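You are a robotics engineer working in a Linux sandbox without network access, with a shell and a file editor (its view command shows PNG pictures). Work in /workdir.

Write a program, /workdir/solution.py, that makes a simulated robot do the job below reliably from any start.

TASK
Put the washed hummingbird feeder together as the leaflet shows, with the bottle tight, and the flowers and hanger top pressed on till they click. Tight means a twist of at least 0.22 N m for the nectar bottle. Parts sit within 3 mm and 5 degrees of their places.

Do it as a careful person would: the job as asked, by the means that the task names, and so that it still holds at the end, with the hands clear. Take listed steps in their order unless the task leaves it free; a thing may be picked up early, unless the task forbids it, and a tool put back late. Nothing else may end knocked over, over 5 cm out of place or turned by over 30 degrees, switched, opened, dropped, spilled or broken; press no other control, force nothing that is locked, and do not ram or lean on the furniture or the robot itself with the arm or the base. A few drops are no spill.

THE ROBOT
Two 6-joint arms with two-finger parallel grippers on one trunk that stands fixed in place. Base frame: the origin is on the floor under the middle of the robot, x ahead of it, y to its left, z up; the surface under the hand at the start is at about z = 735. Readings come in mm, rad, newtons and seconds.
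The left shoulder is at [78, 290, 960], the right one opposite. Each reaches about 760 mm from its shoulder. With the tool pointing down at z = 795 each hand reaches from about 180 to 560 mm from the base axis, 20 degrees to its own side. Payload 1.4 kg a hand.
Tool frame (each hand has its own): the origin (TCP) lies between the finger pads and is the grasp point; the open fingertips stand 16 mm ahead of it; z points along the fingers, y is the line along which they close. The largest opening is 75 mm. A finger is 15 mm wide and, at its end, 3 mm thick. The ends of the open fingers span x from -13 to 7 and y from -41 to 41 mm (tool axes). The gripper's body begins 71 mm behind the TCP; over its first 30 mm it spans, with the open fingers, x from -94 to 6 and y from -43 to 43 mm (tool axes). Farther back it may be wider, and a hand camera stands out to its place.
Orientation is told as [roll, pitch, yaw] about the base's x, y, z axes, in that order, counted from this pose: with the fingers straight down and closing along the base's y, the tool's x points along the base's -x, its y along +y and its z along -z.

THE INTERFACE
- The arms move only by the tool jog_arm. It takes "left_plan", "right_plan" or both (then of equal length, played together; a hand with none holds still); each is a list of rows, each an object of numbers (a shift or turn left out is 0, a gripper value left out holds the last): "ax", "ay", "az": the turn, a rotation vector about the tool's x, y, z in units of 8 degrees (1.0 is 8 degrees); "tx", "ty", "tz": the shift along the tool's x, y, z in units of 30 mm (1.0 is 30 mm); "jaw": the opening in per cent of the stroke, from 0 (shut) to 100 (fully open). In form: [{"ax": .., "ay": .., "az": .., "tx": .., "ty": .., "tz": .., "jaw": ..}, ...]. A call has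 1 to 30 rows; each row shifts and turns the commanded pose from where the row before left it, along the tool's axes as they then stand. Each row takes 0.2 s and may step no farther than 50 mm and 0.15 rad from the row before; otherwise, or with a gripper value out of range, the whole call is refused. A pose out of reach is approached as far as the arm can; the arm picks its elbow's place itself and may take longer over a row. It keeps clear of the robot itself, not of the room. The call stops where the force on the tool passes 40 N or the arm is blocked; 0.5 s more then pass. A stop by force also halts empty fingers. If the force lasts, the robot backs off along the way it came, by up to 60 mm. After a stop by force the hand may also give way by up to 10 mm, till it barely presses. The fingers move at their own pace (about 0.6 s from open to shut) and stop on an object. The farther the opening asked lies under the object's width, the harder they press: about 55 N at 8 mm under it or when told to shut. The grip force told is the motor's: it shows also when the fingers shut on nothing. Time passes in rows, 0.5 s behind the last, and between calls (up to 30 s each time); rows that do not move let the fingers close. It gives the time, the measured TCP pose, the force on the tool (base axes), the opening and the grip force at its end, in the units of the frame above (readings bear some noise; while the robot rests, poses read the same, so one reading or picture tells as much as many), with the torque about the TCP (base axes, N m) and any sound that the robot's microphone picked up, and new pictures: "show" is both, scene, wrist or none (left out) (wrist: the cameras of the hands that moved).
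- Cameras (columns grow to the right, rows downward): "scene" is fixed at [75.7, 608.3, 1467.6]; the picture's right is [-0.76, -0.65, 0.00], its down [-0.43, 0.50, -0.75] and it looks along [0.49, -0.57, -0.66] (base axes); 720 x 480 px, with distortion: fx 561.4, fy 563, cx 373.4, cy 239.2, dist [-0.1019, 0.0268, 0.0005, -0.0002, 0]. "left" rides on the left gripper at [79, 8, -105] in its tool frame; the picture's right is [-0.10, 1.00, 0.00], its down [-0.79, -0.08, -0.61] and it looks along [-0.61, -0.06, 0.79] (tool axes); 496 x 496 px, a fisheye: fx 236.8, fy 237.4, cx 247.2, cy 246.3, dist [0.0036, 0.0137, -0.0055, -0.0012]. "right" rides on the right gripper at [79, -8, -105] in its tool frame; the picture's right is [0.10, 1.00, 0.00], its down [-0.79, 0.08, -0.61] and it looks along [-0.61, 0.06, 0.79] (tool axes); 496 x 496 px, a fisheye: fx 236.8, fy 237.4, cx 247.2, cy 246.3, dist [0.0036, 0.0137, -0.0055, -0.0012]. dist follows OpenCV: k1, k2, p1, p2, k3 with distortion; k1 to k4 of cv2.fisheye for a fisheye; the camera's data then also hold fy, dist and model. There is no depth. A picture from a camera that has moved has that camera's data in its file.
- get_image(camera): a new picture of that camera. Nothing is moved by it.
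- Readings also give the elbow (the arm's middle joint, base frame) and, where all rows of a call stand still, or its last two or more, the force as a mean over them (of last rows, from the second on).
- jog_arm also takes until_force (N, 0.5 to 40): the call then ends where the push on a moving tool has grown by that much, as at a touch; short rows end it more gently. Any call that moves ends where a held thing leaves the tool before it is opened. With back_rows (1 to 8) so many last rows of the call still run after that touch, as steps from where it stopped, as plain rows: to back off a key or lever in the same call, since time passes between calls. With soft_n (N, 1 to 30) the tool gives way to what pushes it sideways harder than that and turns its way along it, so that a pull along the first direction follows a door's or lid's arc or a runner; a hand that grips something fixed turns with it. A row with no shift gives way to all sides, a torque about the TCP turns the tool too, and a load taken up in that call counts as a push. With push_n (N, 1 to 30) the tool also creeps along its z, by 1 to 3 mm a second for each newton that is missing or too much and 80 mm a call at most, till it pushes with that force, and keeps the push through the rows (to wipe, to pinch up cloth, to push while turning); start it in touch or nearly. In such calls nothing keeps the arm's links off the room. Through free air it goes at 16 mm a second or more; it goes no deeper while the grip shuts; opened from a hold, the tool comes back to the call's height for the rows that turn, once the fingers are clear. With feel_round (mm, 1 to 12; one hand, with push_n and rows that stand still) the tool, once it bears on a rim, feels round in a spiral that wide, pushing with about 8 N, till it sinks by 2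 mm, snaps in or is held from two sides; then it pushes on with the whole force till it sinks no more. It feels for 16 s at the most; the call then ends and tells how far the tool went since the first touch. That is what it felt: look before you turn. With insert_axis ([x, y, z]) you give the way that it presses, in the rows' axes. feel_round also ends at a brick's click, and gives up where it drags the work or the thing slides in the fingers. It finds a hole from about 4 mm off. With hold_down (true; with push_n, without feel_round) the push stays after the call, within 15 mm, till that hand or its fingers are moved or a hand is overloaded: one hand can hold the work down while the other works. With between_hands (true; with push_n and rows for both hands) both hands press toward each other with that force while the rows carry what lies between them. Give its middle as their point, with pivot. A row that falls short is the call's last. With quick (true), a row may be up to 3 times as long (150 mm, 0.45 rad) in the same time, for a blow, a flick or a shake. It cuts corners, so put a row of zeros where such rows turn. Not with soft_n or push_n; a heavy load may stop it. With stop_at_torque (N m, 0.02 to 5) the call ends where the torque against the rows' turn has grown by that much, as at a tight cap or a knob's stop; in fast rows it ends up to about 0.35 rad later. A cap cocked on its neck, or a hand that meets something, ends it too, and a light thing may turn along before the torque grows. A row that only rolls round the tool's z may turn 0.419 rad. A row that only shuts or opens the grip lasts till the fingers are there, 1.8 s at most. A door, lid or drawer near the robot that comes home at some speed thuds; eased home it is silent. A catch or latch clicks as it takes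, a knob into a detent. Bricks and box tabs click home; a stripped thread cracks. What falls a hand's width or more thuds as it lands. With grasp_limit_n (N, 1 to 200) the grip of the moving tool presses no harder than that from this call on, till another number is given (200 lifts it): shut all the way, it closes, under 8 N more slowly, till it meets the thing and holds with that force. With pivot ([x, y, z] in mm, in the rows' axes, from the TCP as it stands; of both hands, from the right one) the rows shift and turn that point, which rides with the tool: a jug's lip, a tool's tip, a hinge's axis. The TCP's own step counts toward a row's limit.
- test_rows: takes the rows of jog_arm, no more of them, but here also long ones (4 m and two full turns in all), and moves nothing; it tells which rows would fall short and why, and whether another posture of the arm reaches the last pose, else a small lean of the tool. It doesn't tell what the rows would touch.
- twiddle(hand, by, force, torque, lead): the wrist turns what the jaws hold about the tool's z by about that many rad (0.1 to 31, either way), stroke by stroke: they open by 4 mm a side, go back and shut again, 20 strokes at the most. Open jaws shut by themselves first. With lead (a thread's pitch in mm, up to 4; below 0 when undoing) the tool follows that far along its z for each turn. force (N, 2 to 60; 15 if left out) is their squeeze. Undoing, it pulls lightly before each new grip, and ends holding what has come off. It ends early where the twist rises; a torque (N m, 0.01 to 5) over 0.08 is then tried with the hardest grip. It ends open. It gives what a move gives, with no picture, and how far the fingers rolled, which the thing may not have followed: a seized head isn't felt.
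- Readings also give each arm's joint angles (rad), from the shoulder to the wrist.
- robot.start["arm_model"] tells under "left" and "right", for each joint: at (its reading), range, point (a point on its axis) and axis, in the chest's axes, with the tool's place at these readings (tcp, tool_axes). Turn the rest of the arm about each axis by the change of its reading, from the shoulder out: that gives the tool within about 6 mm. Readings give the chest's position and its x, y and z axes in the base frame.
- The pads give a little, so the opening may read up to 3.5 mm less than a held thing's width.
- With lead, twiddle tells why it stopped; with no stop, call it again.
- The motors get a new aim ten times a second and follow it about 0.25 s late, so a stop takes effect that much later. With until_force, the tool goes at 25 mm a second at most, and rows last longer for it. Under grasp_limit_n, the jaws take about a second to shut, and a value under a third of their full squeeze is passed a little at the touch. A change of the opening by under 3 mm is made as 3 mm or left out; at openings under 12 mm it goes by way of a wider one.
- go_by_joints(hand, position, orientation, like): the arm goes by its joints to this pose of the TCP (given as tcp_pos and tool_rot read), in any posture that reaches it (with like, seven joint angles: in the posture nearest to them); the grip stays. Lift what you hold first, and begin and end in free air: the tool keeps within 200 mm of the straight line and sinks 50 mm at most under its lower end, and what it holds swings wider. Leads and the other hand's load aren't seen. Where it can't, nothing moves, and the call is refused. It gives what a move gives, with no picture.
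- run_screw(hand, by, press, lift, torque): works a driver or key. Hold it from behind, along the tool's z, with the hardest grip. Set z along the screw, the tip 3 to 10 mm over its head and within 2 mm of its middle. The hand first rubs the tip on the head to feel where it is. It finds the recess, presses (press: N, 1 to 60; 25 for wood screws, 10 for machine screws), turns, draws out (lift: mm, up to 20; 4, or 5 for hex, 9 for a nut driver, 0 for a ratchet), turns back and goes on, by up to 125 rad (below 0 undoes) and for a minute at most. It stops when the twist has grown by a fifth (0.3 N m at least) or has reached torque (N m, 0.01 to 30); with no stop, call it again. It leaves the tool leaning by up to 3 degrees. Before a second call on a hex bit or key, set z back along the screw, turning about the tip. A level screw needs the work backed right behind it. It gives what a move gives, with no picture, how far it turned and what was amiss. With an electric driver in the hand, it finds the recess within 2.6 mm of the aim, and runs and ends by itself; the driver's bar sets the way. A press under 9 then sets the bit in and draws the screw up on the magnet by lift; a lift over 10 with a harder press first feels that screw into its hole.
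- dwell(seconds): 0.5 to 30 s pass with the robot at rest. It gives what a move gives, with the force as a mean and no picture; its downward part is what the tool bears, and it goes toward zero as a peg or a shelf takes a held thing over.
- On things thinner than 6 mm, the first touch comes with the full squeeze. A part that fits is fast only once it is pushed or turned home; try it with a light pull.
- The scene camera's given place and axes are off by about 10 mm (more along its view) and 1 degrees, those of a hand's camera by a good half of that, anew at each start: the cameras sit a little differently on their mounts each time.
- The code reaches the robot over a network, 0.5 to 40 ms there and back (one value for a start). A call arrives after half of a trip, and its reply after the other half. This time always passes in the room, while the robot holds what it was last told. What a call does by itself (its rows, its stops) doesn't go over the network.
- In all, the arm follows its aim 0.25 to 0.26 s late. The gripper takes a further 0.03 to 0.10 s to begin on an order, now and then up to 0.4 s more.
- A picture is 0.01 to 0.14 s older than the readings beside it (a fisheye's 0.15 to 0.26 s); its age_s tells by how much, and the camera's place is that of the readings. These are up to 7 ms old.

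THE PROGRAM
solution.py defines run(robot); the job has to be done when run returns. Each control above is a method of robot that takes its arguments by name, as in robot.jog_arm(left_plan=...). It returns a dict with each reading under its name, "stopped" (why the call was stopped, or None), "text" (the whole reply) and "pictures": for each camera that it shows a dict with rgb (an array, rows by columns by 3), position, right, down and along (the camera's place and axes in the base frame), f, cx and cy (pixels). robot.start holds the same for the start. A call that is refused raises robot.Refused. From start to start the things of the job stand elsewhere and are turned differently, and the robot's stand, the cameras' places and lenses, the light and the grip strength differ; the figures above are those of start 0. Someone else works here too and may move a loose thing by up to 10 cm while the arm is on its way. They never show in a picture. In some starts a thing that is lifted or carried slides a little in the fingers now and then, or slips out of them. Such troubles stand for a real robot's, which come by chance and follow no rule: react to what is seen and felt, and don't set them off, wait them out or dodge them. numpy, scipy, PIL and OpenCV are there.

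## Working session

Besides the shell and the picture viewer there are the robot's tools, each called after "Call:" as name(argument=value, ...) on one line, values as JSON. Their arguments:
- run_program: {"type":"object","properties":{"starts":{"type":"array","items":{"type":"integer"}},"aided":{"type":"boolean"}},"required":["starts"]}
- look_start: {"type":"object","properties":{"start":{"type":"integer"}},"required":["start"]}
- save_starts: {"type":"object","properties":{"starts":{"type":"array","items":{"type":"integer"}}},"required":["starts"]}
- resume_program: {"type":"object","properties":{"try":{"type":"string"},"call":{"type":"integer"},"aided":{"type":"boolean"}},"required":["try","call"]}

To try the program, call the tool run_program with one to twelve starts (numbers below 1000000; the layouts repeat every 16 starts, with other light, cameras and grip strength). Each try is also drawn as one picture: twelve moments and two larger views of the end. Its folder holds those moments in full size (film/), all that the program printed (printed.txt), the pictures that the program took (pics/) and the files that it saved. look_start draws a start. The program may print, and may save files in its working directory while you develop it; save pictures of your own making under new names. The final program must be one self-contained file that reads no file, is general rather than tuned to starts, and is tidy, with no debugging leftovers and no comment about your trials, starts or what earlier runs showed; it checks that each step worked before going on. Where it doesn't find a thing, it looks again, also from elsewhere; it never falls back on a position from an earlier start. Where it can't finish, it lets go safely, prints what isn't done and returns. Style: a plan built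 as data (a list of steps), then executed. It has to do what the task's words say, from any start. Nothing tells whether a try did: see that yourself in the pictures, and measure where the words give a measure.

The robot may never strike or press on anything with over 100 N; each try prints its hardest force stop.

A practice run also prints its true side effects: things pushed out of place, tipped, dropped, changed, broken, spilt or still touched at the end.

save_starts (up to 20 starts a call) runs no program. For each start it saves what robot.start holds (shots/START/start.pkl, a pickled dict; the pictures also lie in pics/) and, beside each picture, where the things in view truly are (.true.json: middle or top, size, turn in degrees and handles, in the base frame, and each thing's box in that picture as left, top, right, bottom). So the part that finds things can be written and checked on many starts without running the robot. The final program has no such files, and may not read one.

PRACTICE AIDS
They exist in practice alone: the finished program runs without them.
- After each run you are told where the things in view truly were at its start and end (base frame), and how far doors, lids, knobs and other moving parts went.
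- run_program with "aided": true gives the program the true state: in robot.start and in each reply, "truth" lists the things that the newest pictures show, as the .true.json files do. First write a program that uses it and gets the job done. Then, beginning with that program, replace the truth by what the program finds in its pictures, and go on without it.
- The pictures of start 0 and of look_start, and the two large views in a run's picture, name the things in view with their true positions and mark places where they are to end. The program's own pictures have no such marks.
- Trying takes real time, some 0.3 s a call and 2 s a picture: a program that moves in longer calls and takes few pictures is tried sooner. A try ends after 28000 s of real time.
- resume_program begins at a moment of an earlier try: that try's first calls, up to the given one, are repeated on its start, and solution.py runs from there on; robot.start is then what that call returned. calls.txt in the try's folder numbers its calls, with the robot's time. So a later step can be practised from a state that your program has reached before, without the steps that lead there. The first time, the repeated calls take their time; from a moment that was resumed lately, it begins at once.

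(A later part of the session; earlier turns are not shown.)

View /workdir/tmp/v.png

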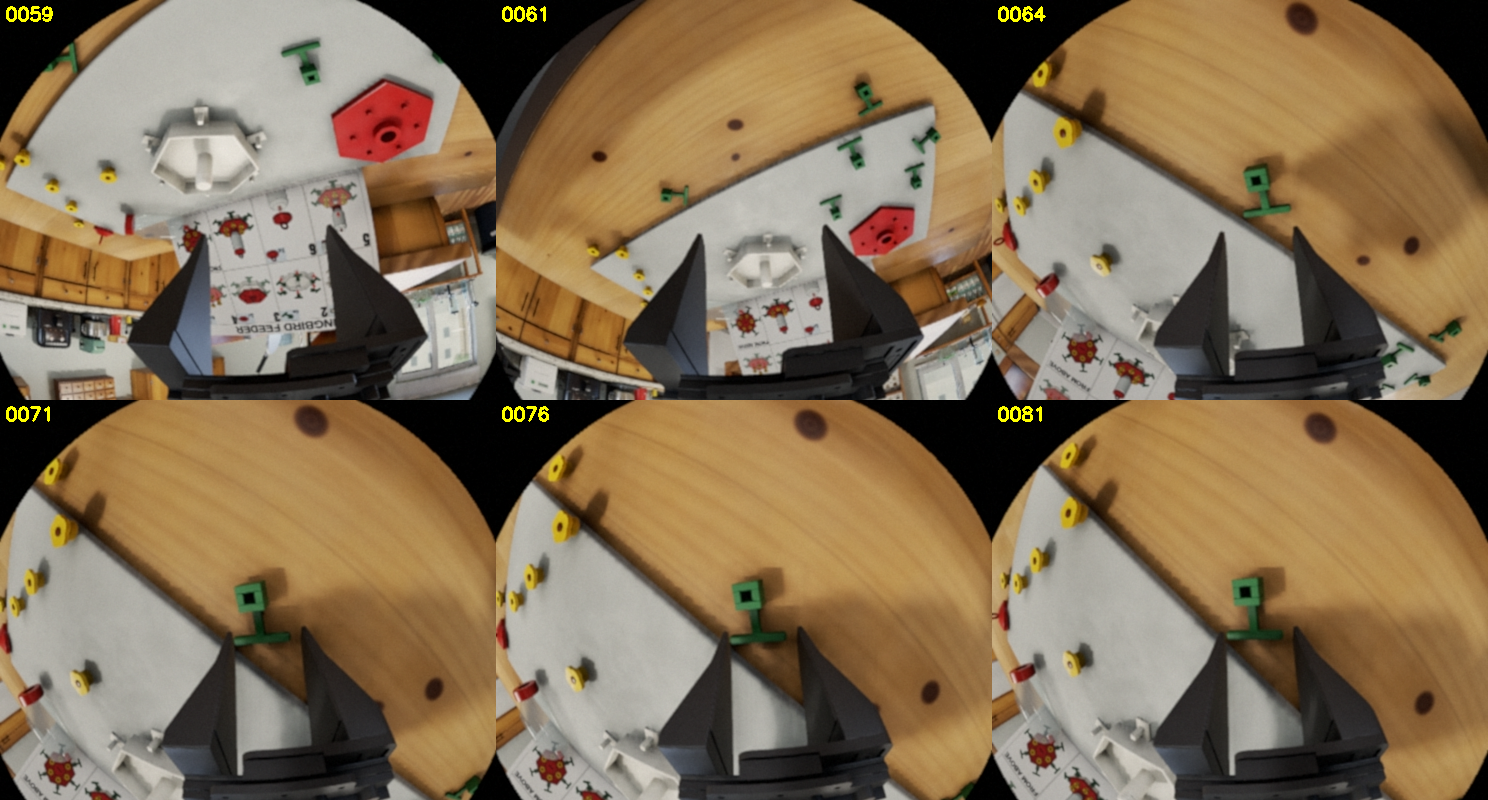

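```bash
cd /workdir; wc -l dev/src/*.py; cat dev/src/a_*.py dev/src/b_*.py dev/src/c_*.py
```

```text
   215 dev/src/a_geom.py
    70 dev/src/b_parts.py
   194 dev/src/c_vision.py
   252 dev/src/d_arm.py
   131 dev/src/e_world.py
   320 dev/src/f_plan.py
   241 dev/src/g_find.py
   110 dev/src/h_start.py
   136 dev/src/i_look.py
   364 dev/src/j_hands.py
   187 dev/src/k_job.py
  2220 total
import itertools
from collections import namedtuple
from contextlib import suppress
from functools import lru_cache

import cv2
import numpy as np
from scipy.optimize import least_squares
from scipy.sparse.csgraph import dijkstra
from scipy.spatial import ConvexHull, KDTree
from scipy.spatial.transform import Rotation

# ---------------------------------------------------------------------------
# Frames (4 x 4 matrices, millimetres)
# ---------------------------------------------------------------------------

rad = np.radians
norm = np.linalg.norm
X, Y, Z = np.eye(3)


def frame(R=np.eye(3), p=(0, 0, 0)):
    T = np.zeros(np.broadcast_shapes(np.shape(R)[:-2], np.shape(p)[:-1]) + (4, 4))
    T[..., :3, :3], T[..., :3, 3], T[..., 3, 3] = R, p, 1
    return T


def shift(*p):
    return frame(p=p[0] if len(p) == 1 else p)


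def rot(v):
    return Rotation.from_rotvec(np.array(v, float)).as_matrix()


def turn(v):
    return frame(rot(v))


def rotvec(R):
    return Rotation.from_matrix(R[..., :3, :3]).as_rotvec()


def trued(T):
    """The frame, rid of rounding errors."""
    return frame(rot(rotvec(T)), T[:3, 3])


def inv(T):
    back = np.swapaxes(T[..., :3, :3], -1, -2)
    return frame(back, -(back @ T[..., :3, 3:])[..., 0])


def apply(T, p):
    """Points moved by one frame, or by each of several."""
    return np.asarray(p, float) @ np.swapaxes(T[..., :3, :3], -1, -2) + (T[:3, 3] if T.ndim == 2 else T[:, None, :3, 3])


def unit(v):
    return v / np.maximum(norm(v, axis=-1, keepdims=True), 1e-12)


def angle(a, b):
    return np.degrees(np.arccos(np.clip(unit(a) @ unit(b), -1, 1)))


def heading(T):
    return np.arctan2(T[1, 0] - T[0, 1], T[0, 0] + T[1, 1])


def swing(a, b):
    """The shortest rotation that takes direction a to direction b."""
    axis = np.cross(a, b)
    if norm(axis) < 1e-9:
        axis = np.cross(a, [0.6, 0.48, 0.64])
    return rot(unit(axis) * rad(angle(a, b)))


def nudge(T, d):
    """T shifted by d[:3] and turned about its own origin by d[3:]."""
    return frame(rot(d[3:]) @ T[:3, :3], T[:3, 3] + d[:3])


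def gap(A, B):
    """The nudge that takes A to B."""
    return np.concatenate([B[..., :3, 3] - A[..., :3, 3], rotvec(B @ inv(A))], -1)


def spread(mm, deg, R=None):
    """Covariance of a nudge, from its deviations along and about the axes R."""
    s = np.r_[np.broadcast_to(mm, 3), rad(np.broadcast_to(deg, 3))]
    B = np.kron(np.eye(2), np.eye(3) if R is None else R[:3, :3])
    return B @ np.diag(s ** 2) @ B.T


# ---------------------------------------------------------------------------
# Shapes: unions of convex solids, with the edges that show in a picture
# ---------------------------------------------------------------------------

WHITE, GREEN, YELLOW, RED, BLACK, CLEAR = range(6)


def ring(r, z, n=24, phase=0.0, at=(0, 0)):
    a = phase + np.arange(n) * 2 * np.pi / n
    return np.c_[at[0] + r * np.cos(a), at[1] + r * np.sin(a), np.full(n, z)]


def lathe(profile, n=24, phase=0.0, at=(0, 0)):
    return np.vstack([ring(r, z, n, phase, at) for r, z in profile])


def box(xs, ys, zs):
    return np.array(list(itertools.product(xs, ys, zs)), float)


def around(n, corners):
    return [apply(turn(Z * 2 * np.pi * k / n), corners) for k in range(n)]


class Solid:
    """A convex body: the hull of its corners."""

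    def __init__(self, corners):
        self.corners = corners
        self.hull = ConvexHull(corners)
        _, first = np.unique(self.hull.equations.round(4) + 0.0, axis=0, return_index=True)
        self.planes = self.hull.equations[first]
        self.middle = (corners.min(0) + corners.max(0)) / 2
        self.radius = norm(corners - self.middle, axis=1).max()

    def distance(self, p):
        """How far points lie outside (a lower bound); negative inside."""
        return (p @ self.planes[:, :3].T + self.planes[:, 3]).max(-1)

    def crossed(self, eye, p, grow):
        """Whether the sight lines from eye to the points pass through the body."""
        at_eye = self.planes[:, :3] @ eye + self.planes[:, 3] - grow
        rate = (p - eye) @ self.planes[:, :3].T
        t = -at_eye / np.where(abs(rate) < 1e-9, 1e-9, rate)
        entry = np.where(rate < 0, t, 0).max(1)
        return entry < np.minimum(np.where(rate >= 0, t, 1).min(1), 1)

    def edges(self):
        """(end, end, normal, normal) for each edge between two faces."""
        hull = self.hull
        for f, (corners, others) in enumerate(zip(hull.simplices, hull.neighbors)):
            for k, g in enumerate(others):
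                n1, n2 = hull.equations[f, :3], hull.equations[g, :3]
                if f < g and n1 @ n2 < 0.9998:
                    yield *self.corners[np.delete(corners, k)], n1, n2


EDGE = np.dtype([("p", float, 3), ("along", float, 3), ("n1", float, 3), ("n2", float, 3),
                 ("colour", int), ("sharp", bool), ("hole", bool)])


class Shape:
    """Solids as (corners, colour); holes as (outline, normal of the face that they open on)."""

    def __init__(self, solids, holes=(), step=2.0, seam=0.01):
        self.solids = [Solid(corners) for corners, _ in solids]
        self.colours = [colour for _, colour in solids]
        rows = []
        for solid, colour in zip(self.solids, self.colours):
            for a, b, n1, n2 in solid.edges():
                rows += [(p, unit(b - a), n1, n2, colour, n1 @ n2 < 0.6 and colour != BLACK, False) for p in self.dots(a, b, step)]
        edges = np.array(rows, EDGE)
        free = np.ones(len(edges), bool)
        for solid in self.solids:
            for n in (edges["n1"], edges["n2"]):
                free &= solid.distance(edges["p"] + 0.2 * n) > seam
        rows = []
        for outline, n in holes:
            for a, b in zip(outline, np.roll(outline, 1, 0)):
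                outward = unit((a + b) / 2 - outline.mean(0))
                rows += [(p, unit(b - a), n, -outward, WHITE, True, True) for p in self.dots(a, b, step)]
        self.edges = np.concatenate([edges[free], np.array(rows, EDGE)])
        self.corners = np.vstack([s.corners for s in self.solids])
        self.middle = (self.corners.min(0) + self.corners.max(0)) / 2
        self.radius = norm(self.corners - self.middle, axis=1).max()

    @staticmethod
    def dots(a, b, step):
        n = max(1, int(norm(b - a) / step))
        return [a + (b - a) * (k + 0.5) / n for k in range(n)]

    @classmethod
    def joined(cls, placed):
        """One shape out of (shape, pose) pairs."""
        whole = cls.__new__(cls)
        whole.solids = [Solid(apply(pose, solid.corners)) for shape, pose in placed for solid in shape.solids]
        whole.colours = [colour for shape, _ in placed for colour in shape.colours]
        whole.edges = np.concatenate([shape.edges for shape, _ in placed])
        poses = np.concatenate([[pose] * len(shape.edges) for shape, pose in placed])
        for field in ("p", "along", "n1", "n2"):
            whole.edges[field] = np.einsum("nij,nj->ni", poses[:, :3, :3], whole.edges[field])
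        whole.edges["p"] += poses[:, :3, 3]
        return whole

    def hides(self, eye, p, grow=-0.15):
        """Which points the shape hides from the eye (all in the shape's frame)."""
        hidden = np.zeros(len(p), bool)
        rays = unit(p - eye)
        for solid, colour in zip(self.solids, self.colours):
            to = solid.middle - eye
            near = np.flatnonzero(~hidden & (to @ to - (rays @ to) ** 2 < (solid.radius + grow + 1) ** 2))
            if len(near) and colour != CLEAR:
                hidden[near] = solid.crossed(eye, p[near], grow)
        return hidden

    def distance(self, p):
        return np.min([s.distance(p) for s in self.solids], axis=0)


from devlog import log, trace, sketch, keep, keep_view, checkpoint, S  # dev
from a_geom import *  # dev
# The parts. Each has its origin at the middle of its underside, with z up as it is assembled.

HEX = 1 / np.cos(np.pi / 6)
PEG_RADIUS, PIN_RADIUS = 80.0, 47.0
THREAD, PITCH = 9.0, 3.0  # the bottle runs down so far, so far a turn


def make_dish():
    inner, outer = 61.8, 65.1
    wall = np.array([[r, s * r * np.tan(np.pi / 6), z] for r in (inner, outer) for s in (-1, 1) for z in (0, 25.1)])
    solids = [lathe([(inner * HEX, 0), (inner * HEX, 3)], 6, np.pi / 6), lathe([(10.9, 3), (10.9, 51.5), (9.9, 52.5)])]
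    solids += around(6, wall) + around(6, box((outer, 90), (-7.9, 7.9), (0, 3.1)))
    solids += around(6, box((PEG_RADIUS - 2.8, PEG_RADIUS + 2.8), (-2.8, 2.8), (3.1, 19.2)))
    return Shape([(s, WHITE) for s in solids], step=2.5)


def make_cover():
    plate = lathe([(68.8 * HEX, 0), (68.8 * HEX, 9.2), (67.8 * HEX, 10.1)], 6, np.pi / 6)
    studs = [lathe([(18.9, 10.1), (18.9, 22)], 32), *around(6, lathe([(4, 10.1), (4, 17.2), (3.2, 18)], 16, at=(PIN_RADIUS, 0)))]
    feet = [ring(18.9, 10.1, 32), *around(6, ring(4, 10.1, 12, at=(PIN_RADIUS, 0)))]
    return Shape([(plate, RED)] + [(s, WHITE) for s in studs], [(h, Z) for h in (ring(11.8, 22), *feet)], step=2.5)


def make_perch():
    bar = apply(shift(29.1, 0, 3.1) @ turn(X * np.pi / 2), lathe([(2.6, -18.7), (3.4, -17.9), (3.4, 17.9), (2.6, 18.7)], 16))
    solids = [box((-7.95, 7.95), (-7.95, 7.95), (0, 15)), box((7.95, 29.1), (-2.9, 2.9), (0.1, 5)), bar]
    holes = [(ring(3.65 * 2 ** 0.5, z, 4, np.pi / 4), n) for z, n in ((15, Z), (0, -Z))]
    return Shape([(s, GREEN) for s in solids], holes, step=1.2)


def make_flower():
    solids = [lathe([(8.7, 0), (8.7, 11.9)])] + around(5, lathe([(8.22, 11.9), (8.22, 16.4)], 36, at=(5.92, 0)))
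    return Shape([(s, YELLOW) for s in solids], [(ring(4.4, 0), -Z), (ring(4.4, 16.4), Z)], step=1.2)


def make_bottle():
    solids = [(lathe([(21.2, 0), (21.2, 15.3)], 32), RED), (lathe([(5.1, 122), (5.1, 132.8), (4.1, 133.8)], 16), RED),
              (lathe([(16, 15.3), (28, 40.5), (28, 111), (20, 122)], 32), CLEAR)]
    return Shape(solids, [(ring(12, 0), -Z)])


def make_hanger():
    hoop = [apply(shift(0, 0, 30.4) @ turn(Y * k * np.pi / 8) @ shift(10, 0, 0), ring(2.4, 0, 12)) for k in range(17)]
    solids = [lathe([(28, 0), (28, 8.4), (17.6, 15.3), (5, 20.9)], 40)] + [np.vstack(pair) for pair in zip(hoop, hoop[1:])]
    return Shape([(s, RED) for s in solids], step=1.5, seam=0.12)


SHAPES = {"dish": make_dish(), "cover": make_cover(), "perch": make_perch(),
          "flower": make_flower(), "bottle": make_bottle(), "hanger": make_hanger()}
ROUND = ("flower", "hanger", "bottle")
FOLD = {"dish": 6, "cover": 6, "perch": 1, "flower": 24, "bottle": 24, "hanger": 24}  # like positions in a full turn


def aligned(kind, pose, like):
    """The pose, turned about its axis to the like position that is nearest to another."""
    spin, step = heading(inv(pose) @ like), 2 * np.pi / FOLD[kind]
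    return pose @ turn(Z * (spin if kind in ROUND else step * round(spin / step)))


# Where each part goes: the part that carries it, how many seats there are, where the first lies,
# how high above its seat the part stands if it misses its peg, and whether it clicks home.
Joint = namedtuple("Joint", "base count at ledge clicks")
JOINTS = {
    "perch": Joint("dish", 6, (PEG_RADIUS, 0, 3.1), 16.1, False),
    "cover": Joint("dish", 1, (0, 0, 19), 27.5, False),
    "flower": Joint("cover", 6, (PIN_RADIUS, 0, 10.1), 7.9, True),
    "bottle": Joint("dish", 1, (0, 0, 41), 11.5, False),
    "hanger": Joint("bottle", 1, (0, 0, 122), 11.8, True),
}
from a_geom import *  # dev
# ---------------------------------------------------------------------------
# Pictures, and fitting a shape's edges to them
# ---------------------------------------------------------------------------

# Rows: brightness, and mixes of r, g, b that stand out on green, yellow and red plastic.
CHANNELS = np.array([[0.3, 0.5, 0.2], [-1, 1, 0], [-0.5, 1, -0.5], [1, -1, 0]], np.float32)

EDGE_NOISE = 0.7  # px; neighbouring edge points err together

Fit = namedtuple("Fit", "pose cov score count")


def camera_pose(picture):
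    return trued(frame(np.array([picture["right"], picture["down"], picture["along"]]).T, picture["position"]))


class View:
    """A picture and the pose of its camera (x right, y down, z ahead)."""

    def __init__(self, picture, pose, white=(180, 180, 180)):
        self.rgb = np.asarray(picture["rgb"])
        self.balance(white)
        self.pose = pose
        self.focal = np.array([picture["f"], picture.get("fy", picture["f"])])
        self.centre = np.array([picture["cx"], picture["cy"]])
        self.dist = np.array(picture["dist"], float)
        self.fisheye = picture["model"] == "fisheye"
        self.screens = []  # (shape, pose, margin) of what stands in the way
        linear = 180 * (self.rgb / np.float32(180)) ** 2.2  # blur leaves edges in their place only in linear light
        smooth = cv2.GaussianBlur(linear, (0, 0), 0.6) @ CHANNELS.T
        self.slopes = [cv2.Scharr(smooth, cv2.CV_32F, *d) / 32 for d in ((1, 0), (0, 1))]
        self.light = 2.2 * cv2.GaussianBlur(smooth[..., 0], (0, 0), 1.5) + 8

    def balance(self, white):
        self.hsv = cv2.cvtColor((self.rgb / white).astype(np.float32), cv2.COLOR_RGB2HSV)

    def project(self, p):
        q = apply(inv(self.pose), p)
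        r = np.maximum(norm(q[..., :2], axis=-1, keepdims=True), 1e-9)
        k = self.dist
        if self.fisheye:
            a = np.minimum(np.arctan2(r, q[..., 2:]), 1.5)
            bent = a * np.polyval([k[3], k[2], k[1], k[0], 1], a * a)
        else:
            a = np.minimum(r / np.maximum(q[..., 2:], 1e-6), 1.5)
            bent = a * np.polyval([k[4], k[1], k[0], 1], a * a)
        return q[..., :2] / r * bent * self.focal + self.centre

    def rays(self, uv):
        uv = np.asarray(uv, float).reshape(-1, 1, 2)
        K = np.array([[self.focal[0], 0, self.centre[0]], [0, self.focal[1], self.centre[1]], [0, 0, 1]])
        flat = (cv2.fisheye.undistortPoints if self.fisheye else cv2.undistortPoints)(uv, K, self.dist)
        return unit(np.c_[flat[:, 0], np.ones(len(uv))]) @ self.pose[:3, :3].T

    def on_level(self, uv, z):
        """Where the sight lines through pixels meet the height z."""
        rays, eye = self.rays(uv), self.pose[:3, 3]
        return eye + rays * (z - eye[2]) / np.minimum(rays[:, 2:], -1e-3)

    def inside(self, uv):
        height, width = self.rgb.shape[:2]
        ok = (uv > 3).all(-1) & (uv[..., 0] < width - 4) & (uv[..., 1] < height - 4)
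        return ok & (norm(uv - self.centre, axis=-1) < 258) if self.fisheye else ok

    def sees(self, p):
        ok = self.inside(self.project(p))
        for shape, pose, margin in self.screens:
            back = inv(pose)
            ok[ok] = ~shape.hides(apply(back, self.pose[:3, 3]), apply(back, p[ok]), margin)
        return ok

    def sample(self, image, uv):
        uv = uv.astype(np.float32)
        return cv2.remap(image, uv[..., 0], uv[..., 1], cv2.INTER_LINEAR, borderMode=cv2.BORDER_REPLICATE)


class Outline:
    """The edge points of a shape that a view shows, and how they move with the shape."""

    def __init__(self, view, shape, pose, most=400):
        eye = apply(inv(pose), view.pose[:3, 3])
        e = shape.edges
        sight = unit(eye - e["p"])
        c1, c2 = (sight * e["n1"]).sum(1), (sight * e["n2"]).sum(1)
        rim = (c1 > 0) != (c2 > 0)
        crease = e["sharp"] & (np.minimum(c1, c2) > 0.12)
        index = np.flatnonzero(np.where(e["hole"], c1 > 0.2, rim | crease))
        index = index[view.sees(apply(pose, e["p"][index]))]
        index = index[~shape.hides(eye, e["p"][index])]
        self.count = len(index)
        if len(index) > most:
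            index = index[np.linspace(0, len(index) - 1, most).astype(int)]
        e, c1, c2, rim = e[index], c1[index], c2[index], rim[index]
        self.view, self.index, self.edges, self.rim = view, index, e, rim & ~e["hole"]
        # "face" is the visible (else the upper) face; the picture normal points off it.
        up1, up2 = e["n1"] @ pose[2, :3], e["n2"] @ pose[2, :3]
        first = (e["hole"] | np.where(rim, c1 > 0, up1 > up2))[:, None]
        face, other = np.where(first, e["n1"], e["n2"]), np.where(first, e["n2"], e["n1"])
        off = unit(other - face * (other * face).sum(1, keepdims=True))
        outward = np.where(self.rim[:, None], face + other, off) @ pose[:3, :3].T
        self.lit = e["hole"] | (e["sharp"] & (e["colour"] == WHITE) & (face @ pose[2, :3] > 0.8))
        p = apply(pose, e["p"])
        self.uv = view.project(p)
        slope = np.stack([view.project(p + 0.01 * d) - self.uv for d in np.eye(3)], -1) / 0.01
        self.along = unit(np.einsum("nij,nj->ni", slope, e["along"] @ pose[:3, :3].T))
        self.normal = self.along[:, ::-1] * [1, -1]
        self.normal *= np.where(np.einsum("ni,nij,nj->n", self.normal, slope, outward) < 0, -1, 1)[:, None]
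        pull = np.einsum("ni,nij->nj", self.normal, slope)
        self.J = np.c_[pull, np.cross(p - pose[:3, 3], pull)]

    def peaks(self, offsets):
        """Where along its normal the picture looks like each edge, and how much."""
        view, colour = self.view, self.edges["colour"]
        uv = self.uv[:, None] + offsets[None, :, None] * self.normal[:, None]
        gx, gy = (sum(view.sample(g, uv + d * self.along[:, None]) for d in (-1, 0, 1)) / 3 for g in view.slopes)
        across = gx * self.normal[:, :1, None] + gy * self.normal[:, 1:, None]
        lengthwise = gx * self.along[:, :1, None] + gy * self.along[:, 1:, None]
        bright = across[..., 0]
        bright = np.where(self.lit[:, None], -bright, abs(bright))
        bright = np.where((colour == BLACK)[:, None] & self.rim[:, None], across[..., 0], bright)
        bright = np.maximum(bright - 0.5 * abs(lengthwise[..., 0]), 0)
        rows, tinted = np.arange(len(colour)), np.isin(colour, (GREEN, YELLOW, RED))
        channel = np.where(tinted, colour, 0)
        tint = -across[rows, :, channel] - 0.5 * abs(lengthwise[rows, :, channel])
        mixed = np.maximum(tint + 0.4 * bright, 0)
        strength = np.where((tinted & self.rim)[:, None], mixed, np.where(tinted[:, None], 0.7, 1) * bright)
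        a, b, c = strength[:, :-2], strength[:, 1:-1], strength[:, 2:]
        peak = (b > a) & (b >= c)
        place = offsets[1:-1] + (offsets[1] - offsets[0]) * 0.5 * (a - c) / np.minimum(a - 2 * b + c, -1e-9) * peak
        b = b / view.sample(view.light, uv[:, 1:-1])
        return place, peak * b ** 2 / (b ** 2 + 0.02 ** 2) * (b / (b + 0.05) + 0.6) / 1.4


def fit_shape(views, shape, pose, cov, start=None, search=True):
    """The pose near (pose, cov) at which the shape's edges best match the views."""
    prior, weight = pose, np.linalg.inv(cov)
    pose = prior if start is None else start
    rng = np.random.default_rng(0)
    stages = ([2.5, 0.9] if search else []) + [None, None, None]
    for blur, stage in zip((2.0, 1.2, 1.5, 0.8, 0.6)[-len(stages):], stages):
        outlines = [o for o in (Outline(v, shape, pose) for v in views) if len(o.uv)]
        if sum(len(o.uv) for o in outlines) < 12:
            return Fit(prior, cov, 0.0, 0)
        J = np.vstack([o.J for o in outlines])
        sigma = np.sqrt(np.einsum("ni,ij,nj->n", J, cov, J))
        reach = np.ceil(np.clip(stage * np.percentile(sigma, 80), 4, 32)) if stage else 4
        offsets = np.arange(-reach, reach + 0.1, 0.5)
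        place, mass = map(np.vstack, zip(*(o.peaks(offsets) for o in outlines)))
        away = gap(prior, pose)
        if stage:
            step = vote(J, mass, offsets[1:-1], cov * (stage / 2.5) ** 2, weight, away, blur, rng)
        else:
            step = np.zeros(6)
            for _ in range(4):
                miss = place - (J @ step)[:, None]
                like = mass * np.exp(-0.5 * (miss / blur) ** 2)
                best = like.argmax(1)[:, None]
                w, target = (np.take_along_axis(a, best, 1)[:, 0] for a in (like, place))
                info = (J.T * w) @ J / EDGE_NOISE ** 2 + weight
                step = np.linalg.solve(info, (J.T * w) @ target / EDGE_NOISE ** 2 - weight @ away)
        pose = nudge(pose, step)
    return Fit(pose, np.linalg.inv(info), float(w.mean()), sum(o.count for o in outlines))


def best_fit(views, shape, pose, cov, tries):
    """The best of several fits, begun at the pose and at random places round it."""
    steps = np.random.default_rng(0).multivariate_normal(np.zeros(6), cov, tries, method="eigh")
    steps[0] = 0
    fits = [fit_shape(views, shape, pose, cov, search=False)] + [fit_shape(views, shape, pose, cov, nudge(pose, step)) for step in steps]
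    return max(fits, key=lambda fit: fit.score)


def vote(J, mass, offsets, cov, weight, away, blur, rng, tries=1500):
    """Random search for the nudge that lays most edge points on picture edges."""
    keep = np.linspace(0, len(J) - 1, min(len(J), 200)).astype(int)
    J, mass = J[keep].astype(np.float32), mass[keep]
    middle, rows = np.zeros(6), np.arange(len(J))
    for width in (2.0 * blur, 1.5 * blur, 1.2 * blur, blur, 0.8 * blur):
        field = np.zeros(mass.shape, np.float32)
        for k in range(-int(5 * width), int(5 * width) + 1):
            lo, hi = max(k, 0), mass.shape[1] + min(k, 0)
            if hi > lo:
                field[:, lo:hi] = np.maximum(field[:, lo:hi], mass[:, lo - k:hi - k] * np.exp(-0.125 * (k / width) ** 2))
        field[:, [0, -1]] = 0
        steps = np.vstack([middle, rng.multivariate_normal(middle, cov, tries, method="eigh")])
        cells = np.clip(np.rint((steps.astype(np.float32) @ J.T - offsets[0]) * 2), 0, len(offsets) - 1).astype(int)
        total = steps + away
        score = field[rows, cells].mean(1) - 0.004 * ((total @ weight) * total).sum(1)
        best = steps[np.argsort(-score)[:30]]
        middle = best[0]
        cov = (best - middle).T @ (best - middle) / len(best) * 0.7 + cov * 0.03
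    return middle
```

```bash
cd /workdir; cat dev/src/d_*.py dev/src/e_*.py
```

```text
from c_vision import *  # dev
# ---------------------------------------------------------------------------
# The arms
# ---------------------------------------------------------------------------

AXES = (2, 1, 1, 1, 0, 2)
LINKS = np.array([[20.4, 0, 0], [0, 0, 264], [-59.9, 0, 245], [0.4, 0, 74.5], [0, 0, 0], [44, 0, 165.7]])
MASSES = np.array([0, 1.47, 0.98, 0.47, 0.4, 0.7])
FOREARM, STRAIGHT = norm(LINKS[2]), np.arctan2(59.9, 245)
LOWEST = np.array([-2.5, -1.53, STRAIGHT + 0.21, -1.53, -1.53, -2.05])
HIGHEST = np.array([2.5, 2.05, 3.05, 1.53, 1.53, 2.05])
EASY_ELBOW = 0.8  # straighter than this, the readings lose touch with the true arm
DOWN = np.diag([-1.0, 1, -1])
STIFFNESS = np.array([80, 80, 80, 10, 10, 10]) * 1000.0  # N mm a radian
WIDEST = 75.0

# What the robot keeps its hands from, counted from a shoulder with y outward: the beam that carries the arms, and
# upright posts (x, y, top, radius) for the arm's own foot and the other arm at home. The hand counts as balls.
BEAM = np.array([105, 130, -100])
POSTS = np.array([[0, 0, 0, 65], [0, -600, 400, 65], [170, -740, 400, 70]])
BALLS = np.array([[84, 0, -115, 25], [-38, 0, -65, 75], [-40, 0, -175, 42], [-55, 0, -235, 25], [-17, 0, -15, 47]])

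# What parts the true arm from its readings: joint offsets, the joints' give per N m, a shift of the shoulder.
USUAL_FLAWS = np.r_[np.zeros(6), rad([0, 0.06, 0.01, 0.4, 0.5, 2.0]), np.zeros(3)]
FLAW_SPREAD = np.r_[rad([2, 1.5, 1.5, 4, 4, 4]), rad([0.01, 0.02, 0.03, 0.15, 0.5, 0.5]), 15, 15, 15]


def about(axis, a):
    """Rotations about a coordinate axis by an array of angles."""
    i, j = (axis + 1) % 3, (axis + 2) % 3
    R = np.zeros(np.shape(a) + (3, 3))
    R[..., axis, axis] = 1
    R[..., i, i] = R[..., j, j] = np.cos(a)
    R[..., j, i], R[..., i, j] = np.sin(a), -np.sin(a)
    return R


def chain(q):
    """The tool's pose from the shoulder, and a point and the direction of each joint's axis."""
    R, p, points, axes = np.eye(3), np.zeros(q.shape[:-1] + (3,)), [], []
    for k, axis in enumerate(AXES):
        R = R @ about(axis, q[..., k])
        points.append(p)
        axes.append(R[..., axis])
        p = p + R @ LINKS[k]
    return frame(R, p), points, axes


def forward(q):
    return chain(q)[0]


def weight(q):
    """The torque of the arm's weight on each joint."""
    tool, points, axes = chain(q)
    middles = [(a + b) / 2 for a, b in zip(points, points[1:])] + [(tool @ [-30, 0, -90, 1])[..., :3]]
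    levers = [sum(MASSES[m] * (middles[m] - points[k]) for m in range(k, 6)) for k in range(6)]
    return np.stack([(np.cross(r, -0.00981 * Z) * a).sum(-1) for r, a in zip(levers, axes)], -1)


def inverse(T):
    """Joint angles for tool poses; the elbow comes out straight where they are out of reach."""
    wrist = T[..., :3, 3] - T[..., :3, :3] @ LINKS[5]
    yaw = np.arctan2(wrist[..., 1], wrist[..., 0])
    M = about(2, -yaw) @ T[..., :3, :3]
    pitch = np.arctan2(M[..., 0, 2], M[..., 2, 2]) % (2 * np.pi)
    w = (about(2, -yaw) @ wrist[..., None])[..., 0] - about(1, pitch) @ LINKS[3] - LINKS[0]
    upper = LINKS[1, 2]
    bend = np.arccos(np.clip(((w * w).sum(-1) - upper ** 2 - FOREARM ** 2) / (2 * upper * FOREARM), -1, 1))
    lift = np.arctan2(w[..., 0], w[..., 2]) - np.arctan2(FOREARM * np.sin(bend), upper + FOREARM * np.cos(bend))
    return np.stack([yaw, lift, bend + STRAIGHT, pitch - lift - bend - STRAIGHT,
                     -np.arcsin(np.clip(M[..., 1, 2], -1, 1)), np.arctan2(M[..., 1, 0], M[..., 1, 1])], -1)


def upright(azimuth, lean, roll=0.0):
    """A tool orientation: fingers leaning from straight down toward an azimuth, rolled about themselves."""
    return about(2, azimuth) @ about(1, -lean) @ DOWN @ about(2, roll)


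# The hand in the tool's frame. Finger sections: z, back face x, thickness.
FINGER = [(16, -4.3, 2.5), (6, -16.1, 4.3), (-5, -25.5, 5.7), (-20, -37.6, 10.3), (-36, -50.5, 17), (-52, -67.3, 23.2)]
TIP = 16.0


@lru_cache(None)
def make_hand(width):
    cuts = [box((back, 6 + 0.02 * (TIP - z)), (width / 2 + 0.04 * (TIP - z), width / 2 + thick), (z,)) for z, back, thick in FINGER]
    solids = [np.vstack(pair) * [1, s, 1] for pair in zip(cuts, cuts[1:]) for s in (1, -1)]
    half = max(43, width / 2 + 24)
    hand = Shape([(s, BLACK) for s in solids + [box((-94, 7), (-half, half), (-100, -62))]], step=1.0, seam=0.15)
    hand.edges = hand.edges[hand.edges["p"][:, 2] > -45]
    return hand


class Mishap(Exception):
    """Something did not go as it should; the step is taken up again from what is then seen."""


class Arm:
    """One arm: its readings, where its hand truly is, and its moves. Poses are the true tool's."""

    def __init__(self, robot, name):
        self.robot, self.name = robot, name
        self.side = 1 if name == "left" else -1
        self.root = np.add(robot.start["chest position"], (60, 300 * self.side, 0))
        self.flaws = USUAL_FLAWS
        self.rounds = []  # the sightings from which the flaws were reckoned
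        self.white = np.full(3, 180.0)  # the colour of the grey mat in this hand's camera
        self.held = self.in_hand = None  # the part in the fingers, and its pose in the tool's frame
        self.clicks = 0  # how many it has heard
        self.read(robot.start)
        self.aim, self.adrift = self.q, True  # the joint angles last commanded, and whether they are in doubt
        self.mount = inv(shift(self.root) @ forward(self.q)) @ camera_pose(robot.start["pictures"][name])

    def read(self, reply):
        R = Rotation.from_euler("xyz", reply[self.name + "_tool_rot"]).as_matrix() @ DOWN
        self.q = inverse(frame(R, reply[self.name + "_tcp_pos"] - self.root))
        self.width = reply[self.name + "_width"]
        self.force, self.moment = np.array(reply[self.name + "_ft_force"]), np.array(reply[self.name + "_moment"])
        self.clicks += "snap" in str(reply.get("heard"))

    def tool(self, q, flaws=None):
        flaws = self.flaws if flaws is None else flaws
        return shift(self.root + flaws[12:]) @ forward(q + flaws[:6] + flaws[6:12] * weight(q))

    def joints(self, T):
        """The readings at which the tool truly has these poses; past a limit where it cannot."""
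        true = inverse(shift(-self.root - self.flaws[12:]) @ T)
        q = true - self.flaws[:6] - self.flaws[6:12] * weight(true)
        q[..., 2] = np.where(true[..., 2] < STRAIGHT + 0.1, STRAIGHT, q[..., 2])
        return q

    def leeway(self, q):
        """How far joint angles stay from their nearest limit (rad); 150 mm of room to the robot's body count as 1."""
        p = apply(forward(q), BALLS[:, :3]) * (1, self.side, 1)
        rooms = [norm(np.maximum(p - BEAM, 0), axis=-1)]
        rooms += [norm(np.maximum(p - (x, y, top), (-1e4, -1e4, 0)), axis=-1) - radius for x, y, top, radius in POSTS]
        return np.minimum(np.minimum(q - LOWEST, HIGHEST - q).min(-1), (np.min(rooms, 0) - BALLS[:, 3]).min(-1) / 150)

    @property
    def pose(self):
        return self.tool(self.q)

    def jog(self, rows, **options):
        try:
            reply = self.robot.jog_arm(**{self.name + "_plan": rows}, **options)
        except self.robot.Refused as why:
            raise Mishap(f"a move was refused ({why})") from why
        self.read(reply)
        trace(self, rows, options, reply)  # dev
        why = reply["stopped"] or next((key for key in reply if "out of reach" in key), None)
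        if why:
            self.aim, self.adrift = self.q, True
            raise Mishap(f"the {self.name} arm stopped ({why})")
        return reply

    def anchor(self):
        """Makes the commanded pose, which a stop leaves only roughly known, certain again."""
        T = shift(self.root) @ forward(self.aim)
        with suppress(self.robot.Refused):
            self.read(self.robot.go_by_joints(hand=self.name, position=T[:3, 3].tolist(),
                                              orientation=Rotation.from_matrix(T[:3, :3] @ DOWN).as_euler("xyz").tolist()))
            self.adrift = False

    def command(self, aims):
        """Commands joint angles, one row each, or more where they lie far apart."""
        aims = np.clip(aims, LOWEST - 0.03, HIGHEST + 0.03)
        aims = np.vstack([sweep(a, b, 36) for a, b in zip([self.aim, *aims], aims)] + [np.zeros((0, 6))])
        for first in range(0, len(aims), 30):
            some = aims[first:first + 30]
            poses = forward(np.vstack([self.aim, some]))
            self.jog([row(step) for step in inv(poses[:-1]) @ poses[1:]])
            self.aim = some[-1]

    def follow(self, path):
        """Moves through joint angles, the command staying as far ahead of the readings as it is."""
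        self.command(path + self.aim - self.q)

    def travel(self, path):
        """Moves through joint angles, the command's lead fading on the way."""
        self.command(path + np.linspace(self.aim - self.q, 0, len(path) + 1)[1:])

    def glide(self, goal, pace=10.0):
        """Moves in a straight line, pace millimetres a row."""
        path = self.joints(line(self.pose, goal, pace))
        if self.leeway(path).min() < -0.03:
            raise Mishap("a place is out of reach")
        self.follow(path)

    def settle(self, goal, within=0.9, tries=6):
        """Corrects for the joints' friction until the tool rests at the goal, or on something."""
        for _ in range(tries):
            miss = gap(self.pose, goal)
            if norm(miss * [1, 1, 1, 30, 30, 30]) < within or self.force @ unit(miss[:3]) < -4.5:
                break
            self.glide(nudge(self.pose, 0.8 * miss))

    def lead(self, force, point):
        """How far the command must lead the joints for a point of the tool to press with a force."""
        motion = gap(self.pose, self.tool(self.q + 1e-5 * np.eye(6))) / 1e-5
        return motion @ np.r_[force, np.cross(point - self.pose[:3, 3], force)] / STIFFNESS

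    def ease(self):
        """Takes the command back until the tool hardly bears down any more."""
        for _ in range(4):
            if self.force[2] > 3.5:
                self.command([self.aim + self.lead(Z * (self.force[2] - 1), self.pose[:3, 3])])

    def twist(self, point):
        """The torque on the tool about the vertical through a point (N m)."""
        return self.moment[2] + np.cross(self.pose[:3, 3] - point, self.force)[2] / 1000

    def jaws(self, width):
        self.jog([{"jaw": float(np.clip(100 * width / WIDEST, 0, 100))}, {}, {}], grasp_limit_n=200)

    def pinch(self, width):
        """Shuts the fingers gently, so that nothing is shot out of them, and then firmly if they have met that width."""
        for force in (7, 200):
            self.jog([{"jaw": 0}, {}, {}], grasp_limit_n=force)
            log("  width", self.width, width)  # dev
            if not -4 < self.width - width < 3:
                return False
        return True

    def look(self):
        picture = self.jog([{}, {}], show="wrist")["pictures"][self.name]
        view = View(picture, self.pose @ self.mount, self.white)
        view.screens.append((make_hand(round(self.width)), self.pose, 1.0))
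        keep_view(self, picture, view)  # dev
        return view


def row(step):
    turned, shifted = np.degrees(rotvec(step)) / 8, step[:3, 3] / 30
    return dict(zip(("ax", "ay", "az", "tx", "ty", "tz"), map(float, (*turned, *shifted))))


def line(start, goal, pace):
    whole = gap(start, goal)
    n = int(max(norm(whole[:3]) / pace, norm(whole[3:]) / (0.006 * pace))) + 1
    return np.array([nudge(start, whole * k / n) for k in range(1, n + 1)])


def sweep(a, b, pace=30.0):
    """Joint angles from a to b, in steps of at most pace millimetres and with no joint much faster."""
    elbow = abs(b[2] - a[2]) / (0.12 * max(min(a[2], b[2]) - STRAIGHT, 0.15))  # it is slowest where it is nearly straight
    for n in itertools.count(int(max(abs(b - a).max() / (0.0036 * pace), elbow)) + 1):
        path = np.linspace(a, b, n + 1)
        T = forward(path)
        steps = inv(T[:-1]) @ T[1:]
        if norm(steps[:, :3, 3], axis=1).max() < pace and norm(rotvec(steps), axis=1).max() < 0.004 * pace:
            return path[1:]
from d_arm import *  # dev
from b_parts import *  # dev
# ---------------------------------------------------------------------------
# What is on the table, and the room that it leaves for the hands
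# ---------------------------------------------------------------------------

TABLE_TOP, MAT_TOP = 735.0, 747.0
UNSEEN = 895.0  # nothing on the table is higher than this
MAT_HALF = np.array([165.0, 355.0])
LEAFLET = Shape([(np.vstack([box((168, 300), (-208, 208), (-12,)), box((275, 300), (-208, 208), (310,))]), WHITE)], step=100)
GAZE = np.array([(1 - t) * p + t * np.array([79, 0, -105]) for t in (0.33, 0.45, 0.6, 0.8) for p in ring(9, 12, 4)])  # from the hand's camera


def skin(corners, spacing):
    """Points along the edges and face diagonals of a convex body."""
    pairs = {tuple(sorted(pair)) for face in ConvexHull(corners).simplices for pair in itertools.combinations(face, 2)}
    points = np.vstack([corners, *(Shape.dots(corners[a], corners[b], spacing) for a, b in pairs)])
    return points[np.unique(np.floor(points / (0.6 * spacing)), axis=0, return_index=True)[1]]


@lru_cache(None)
def hand_skin(width):
    fingers = make_hand(width).solids[:-1]
    body = box((-94, 9), (-48, 48), (-100, -62))
    rail = box((-94, -62), (-48, 48), (-51,))
    camera = box((64, 94), (-22, 22), (-127, -96))
    boom = box((0, 70), (-12, 12), (-135, -115))
    wrist = lathe([(36, -110), (36, -250)], 6, at=(-44, 0))
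    points = [s.corners for s in fingers] + [skin(s.corners, 5 + 1.5 * k) for k, s in enumerate(fingers)]
    points += [body, rail, camera, skin(np.vstack([body, rail]), 24), skin(camera, 16), skin(boom, 30), skin(wrist, 45)]
    return np.unique(np.vstack(points).round(2), axis=0)


@lru_cache(None)
def part_skin(kind):
    return np.vstack([skin(s.corners, 5) for s in SHAPES[kind].solids])


class Part:
    """A part, where it was last seen, and how well."""

    def __init__(self, kind, pose, merit=0.0):
        self.kind, self.pose, self.merit = kind, pose, merit
        self.seen = pose  # as the camera has it, which may be a little over or under the ground
        self.failures = 0  # how often it was not picked up from where it lies

    @property
    def shape(self):
        return SHAPES[self.kind]

    @property
    def middle(self):
        return apply(self.pose, self.shape.middle)

    @property
    def tilt(self):
        return angle(self.pose[:3, 2], Z)


class World:
    """The arms, the table, the mat (a frame at the middle of its top), the leaflet behind it, and the parts."""

    def __init__(self, arms):
        self.arms = arms
        self.floor = UNSEEN  # the hands stay above this
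        self.mat = self.site = shift(570, 0, MAT_TOP)  # the site is where the feeder is put together
        self.dish = Part("dish", self.site)
        self.parts = [self.dish]
        self.mounted = {}  # (kind, number) of a seat: the part on it
        self.surveyed = self.tight = False
        self.missed = self.site[:3, 3]  # where a part was last missed
        self.shake = 0.0  # grows with each mishap, so that the next try goes another way
        self.rng = np.random.default_rng(0)

    @property
    def feeder(self):
        return [self.dish, *self.mounted.values()]

    def loose(self, kind=None):
        return [part for part in self.parts if part not in self.feeder and kind in (None, part.kind)]

    def base(self, kind):
        """The part that carries those of this kind."""
        return self.mounted.get((JOINTS[kind].base, 0), self.dish)

    def seat(self, kind, number):
        return self.base(kind).pose @ turn(Z * number * np.pi / 3) @ shift(JOINTS[kind].at)

    def free_seats(self, kind):
        return [number for number in range(JOINTS[kind].count) if (kind, number) not in self.mounted]

    def put(self, part, pose):
        """Notes a new pose; the feeder's parts move together."""
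        move = pose @ inv(part.pose)
        for each in self.carried(part):
            each.pose = trued(move @ each.pose)

    def carried(self, part):
        """What moves with a part."""
        return self.feeder if part in self.feeder else [part]

    def forget(self, part):
        if part in self.loose():
            self.parts.remove(part)
            self.missed = part.middle

    def off_mat(self, p):
        """How far points lie beside the mat; negative over it."""
        return (abs(apply(inv(self.mat), p)[..., :2]) - MAT_HALF).max(-1)

    def ground(self, p):
        return np.where(self.off_mat(p) < 0, MAT_TOP, TABLE_TOP)

    def stretch(self, p):
        """How far out from the nearer shoulder points lie."""
        return np.min([norm((p - arm.root - arm.flaws[12:])[..., :2], axis=-1) for arm in self.arms], axis=0)

    def room(self, poses, points, ignore=(), most=25.0):
        """The least distance from the points, carried to each pose, to anything."""
        p = apply(poses, points)
        room = np.minimum(p[..., 2] - self.floor, np.maximum(self.off_mat(p) - 1, p[..., 2] - MAT_TOP)).clip(max=most)
        lowest, highest = p.min((0, 1)) - most, p.max((0, 1)) + most
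        for shape, pose in [(LEAFLET, self.mat)] + [(part.shape, part.pose) for part in self.parts if part not in ignore]:
            corners = apply(pose, shape.corners)
            low, high = corners.min(0), corners.max(0)
            if (low < highest).all() and (high > lowest).all():
                near = np.nonzero((p[..., 2] < high[2] + most) & (p[..., 0] > low[0] - most))
                inside = ((p[near] > low - most) & (p[near] < high + most)).all(1)
                near = tuple(index[inside] for index in near)
                room[near] = np.minimum(room[near], shape.distance(apply(inv(pose), p[near])))
        return room.min(-1)
```

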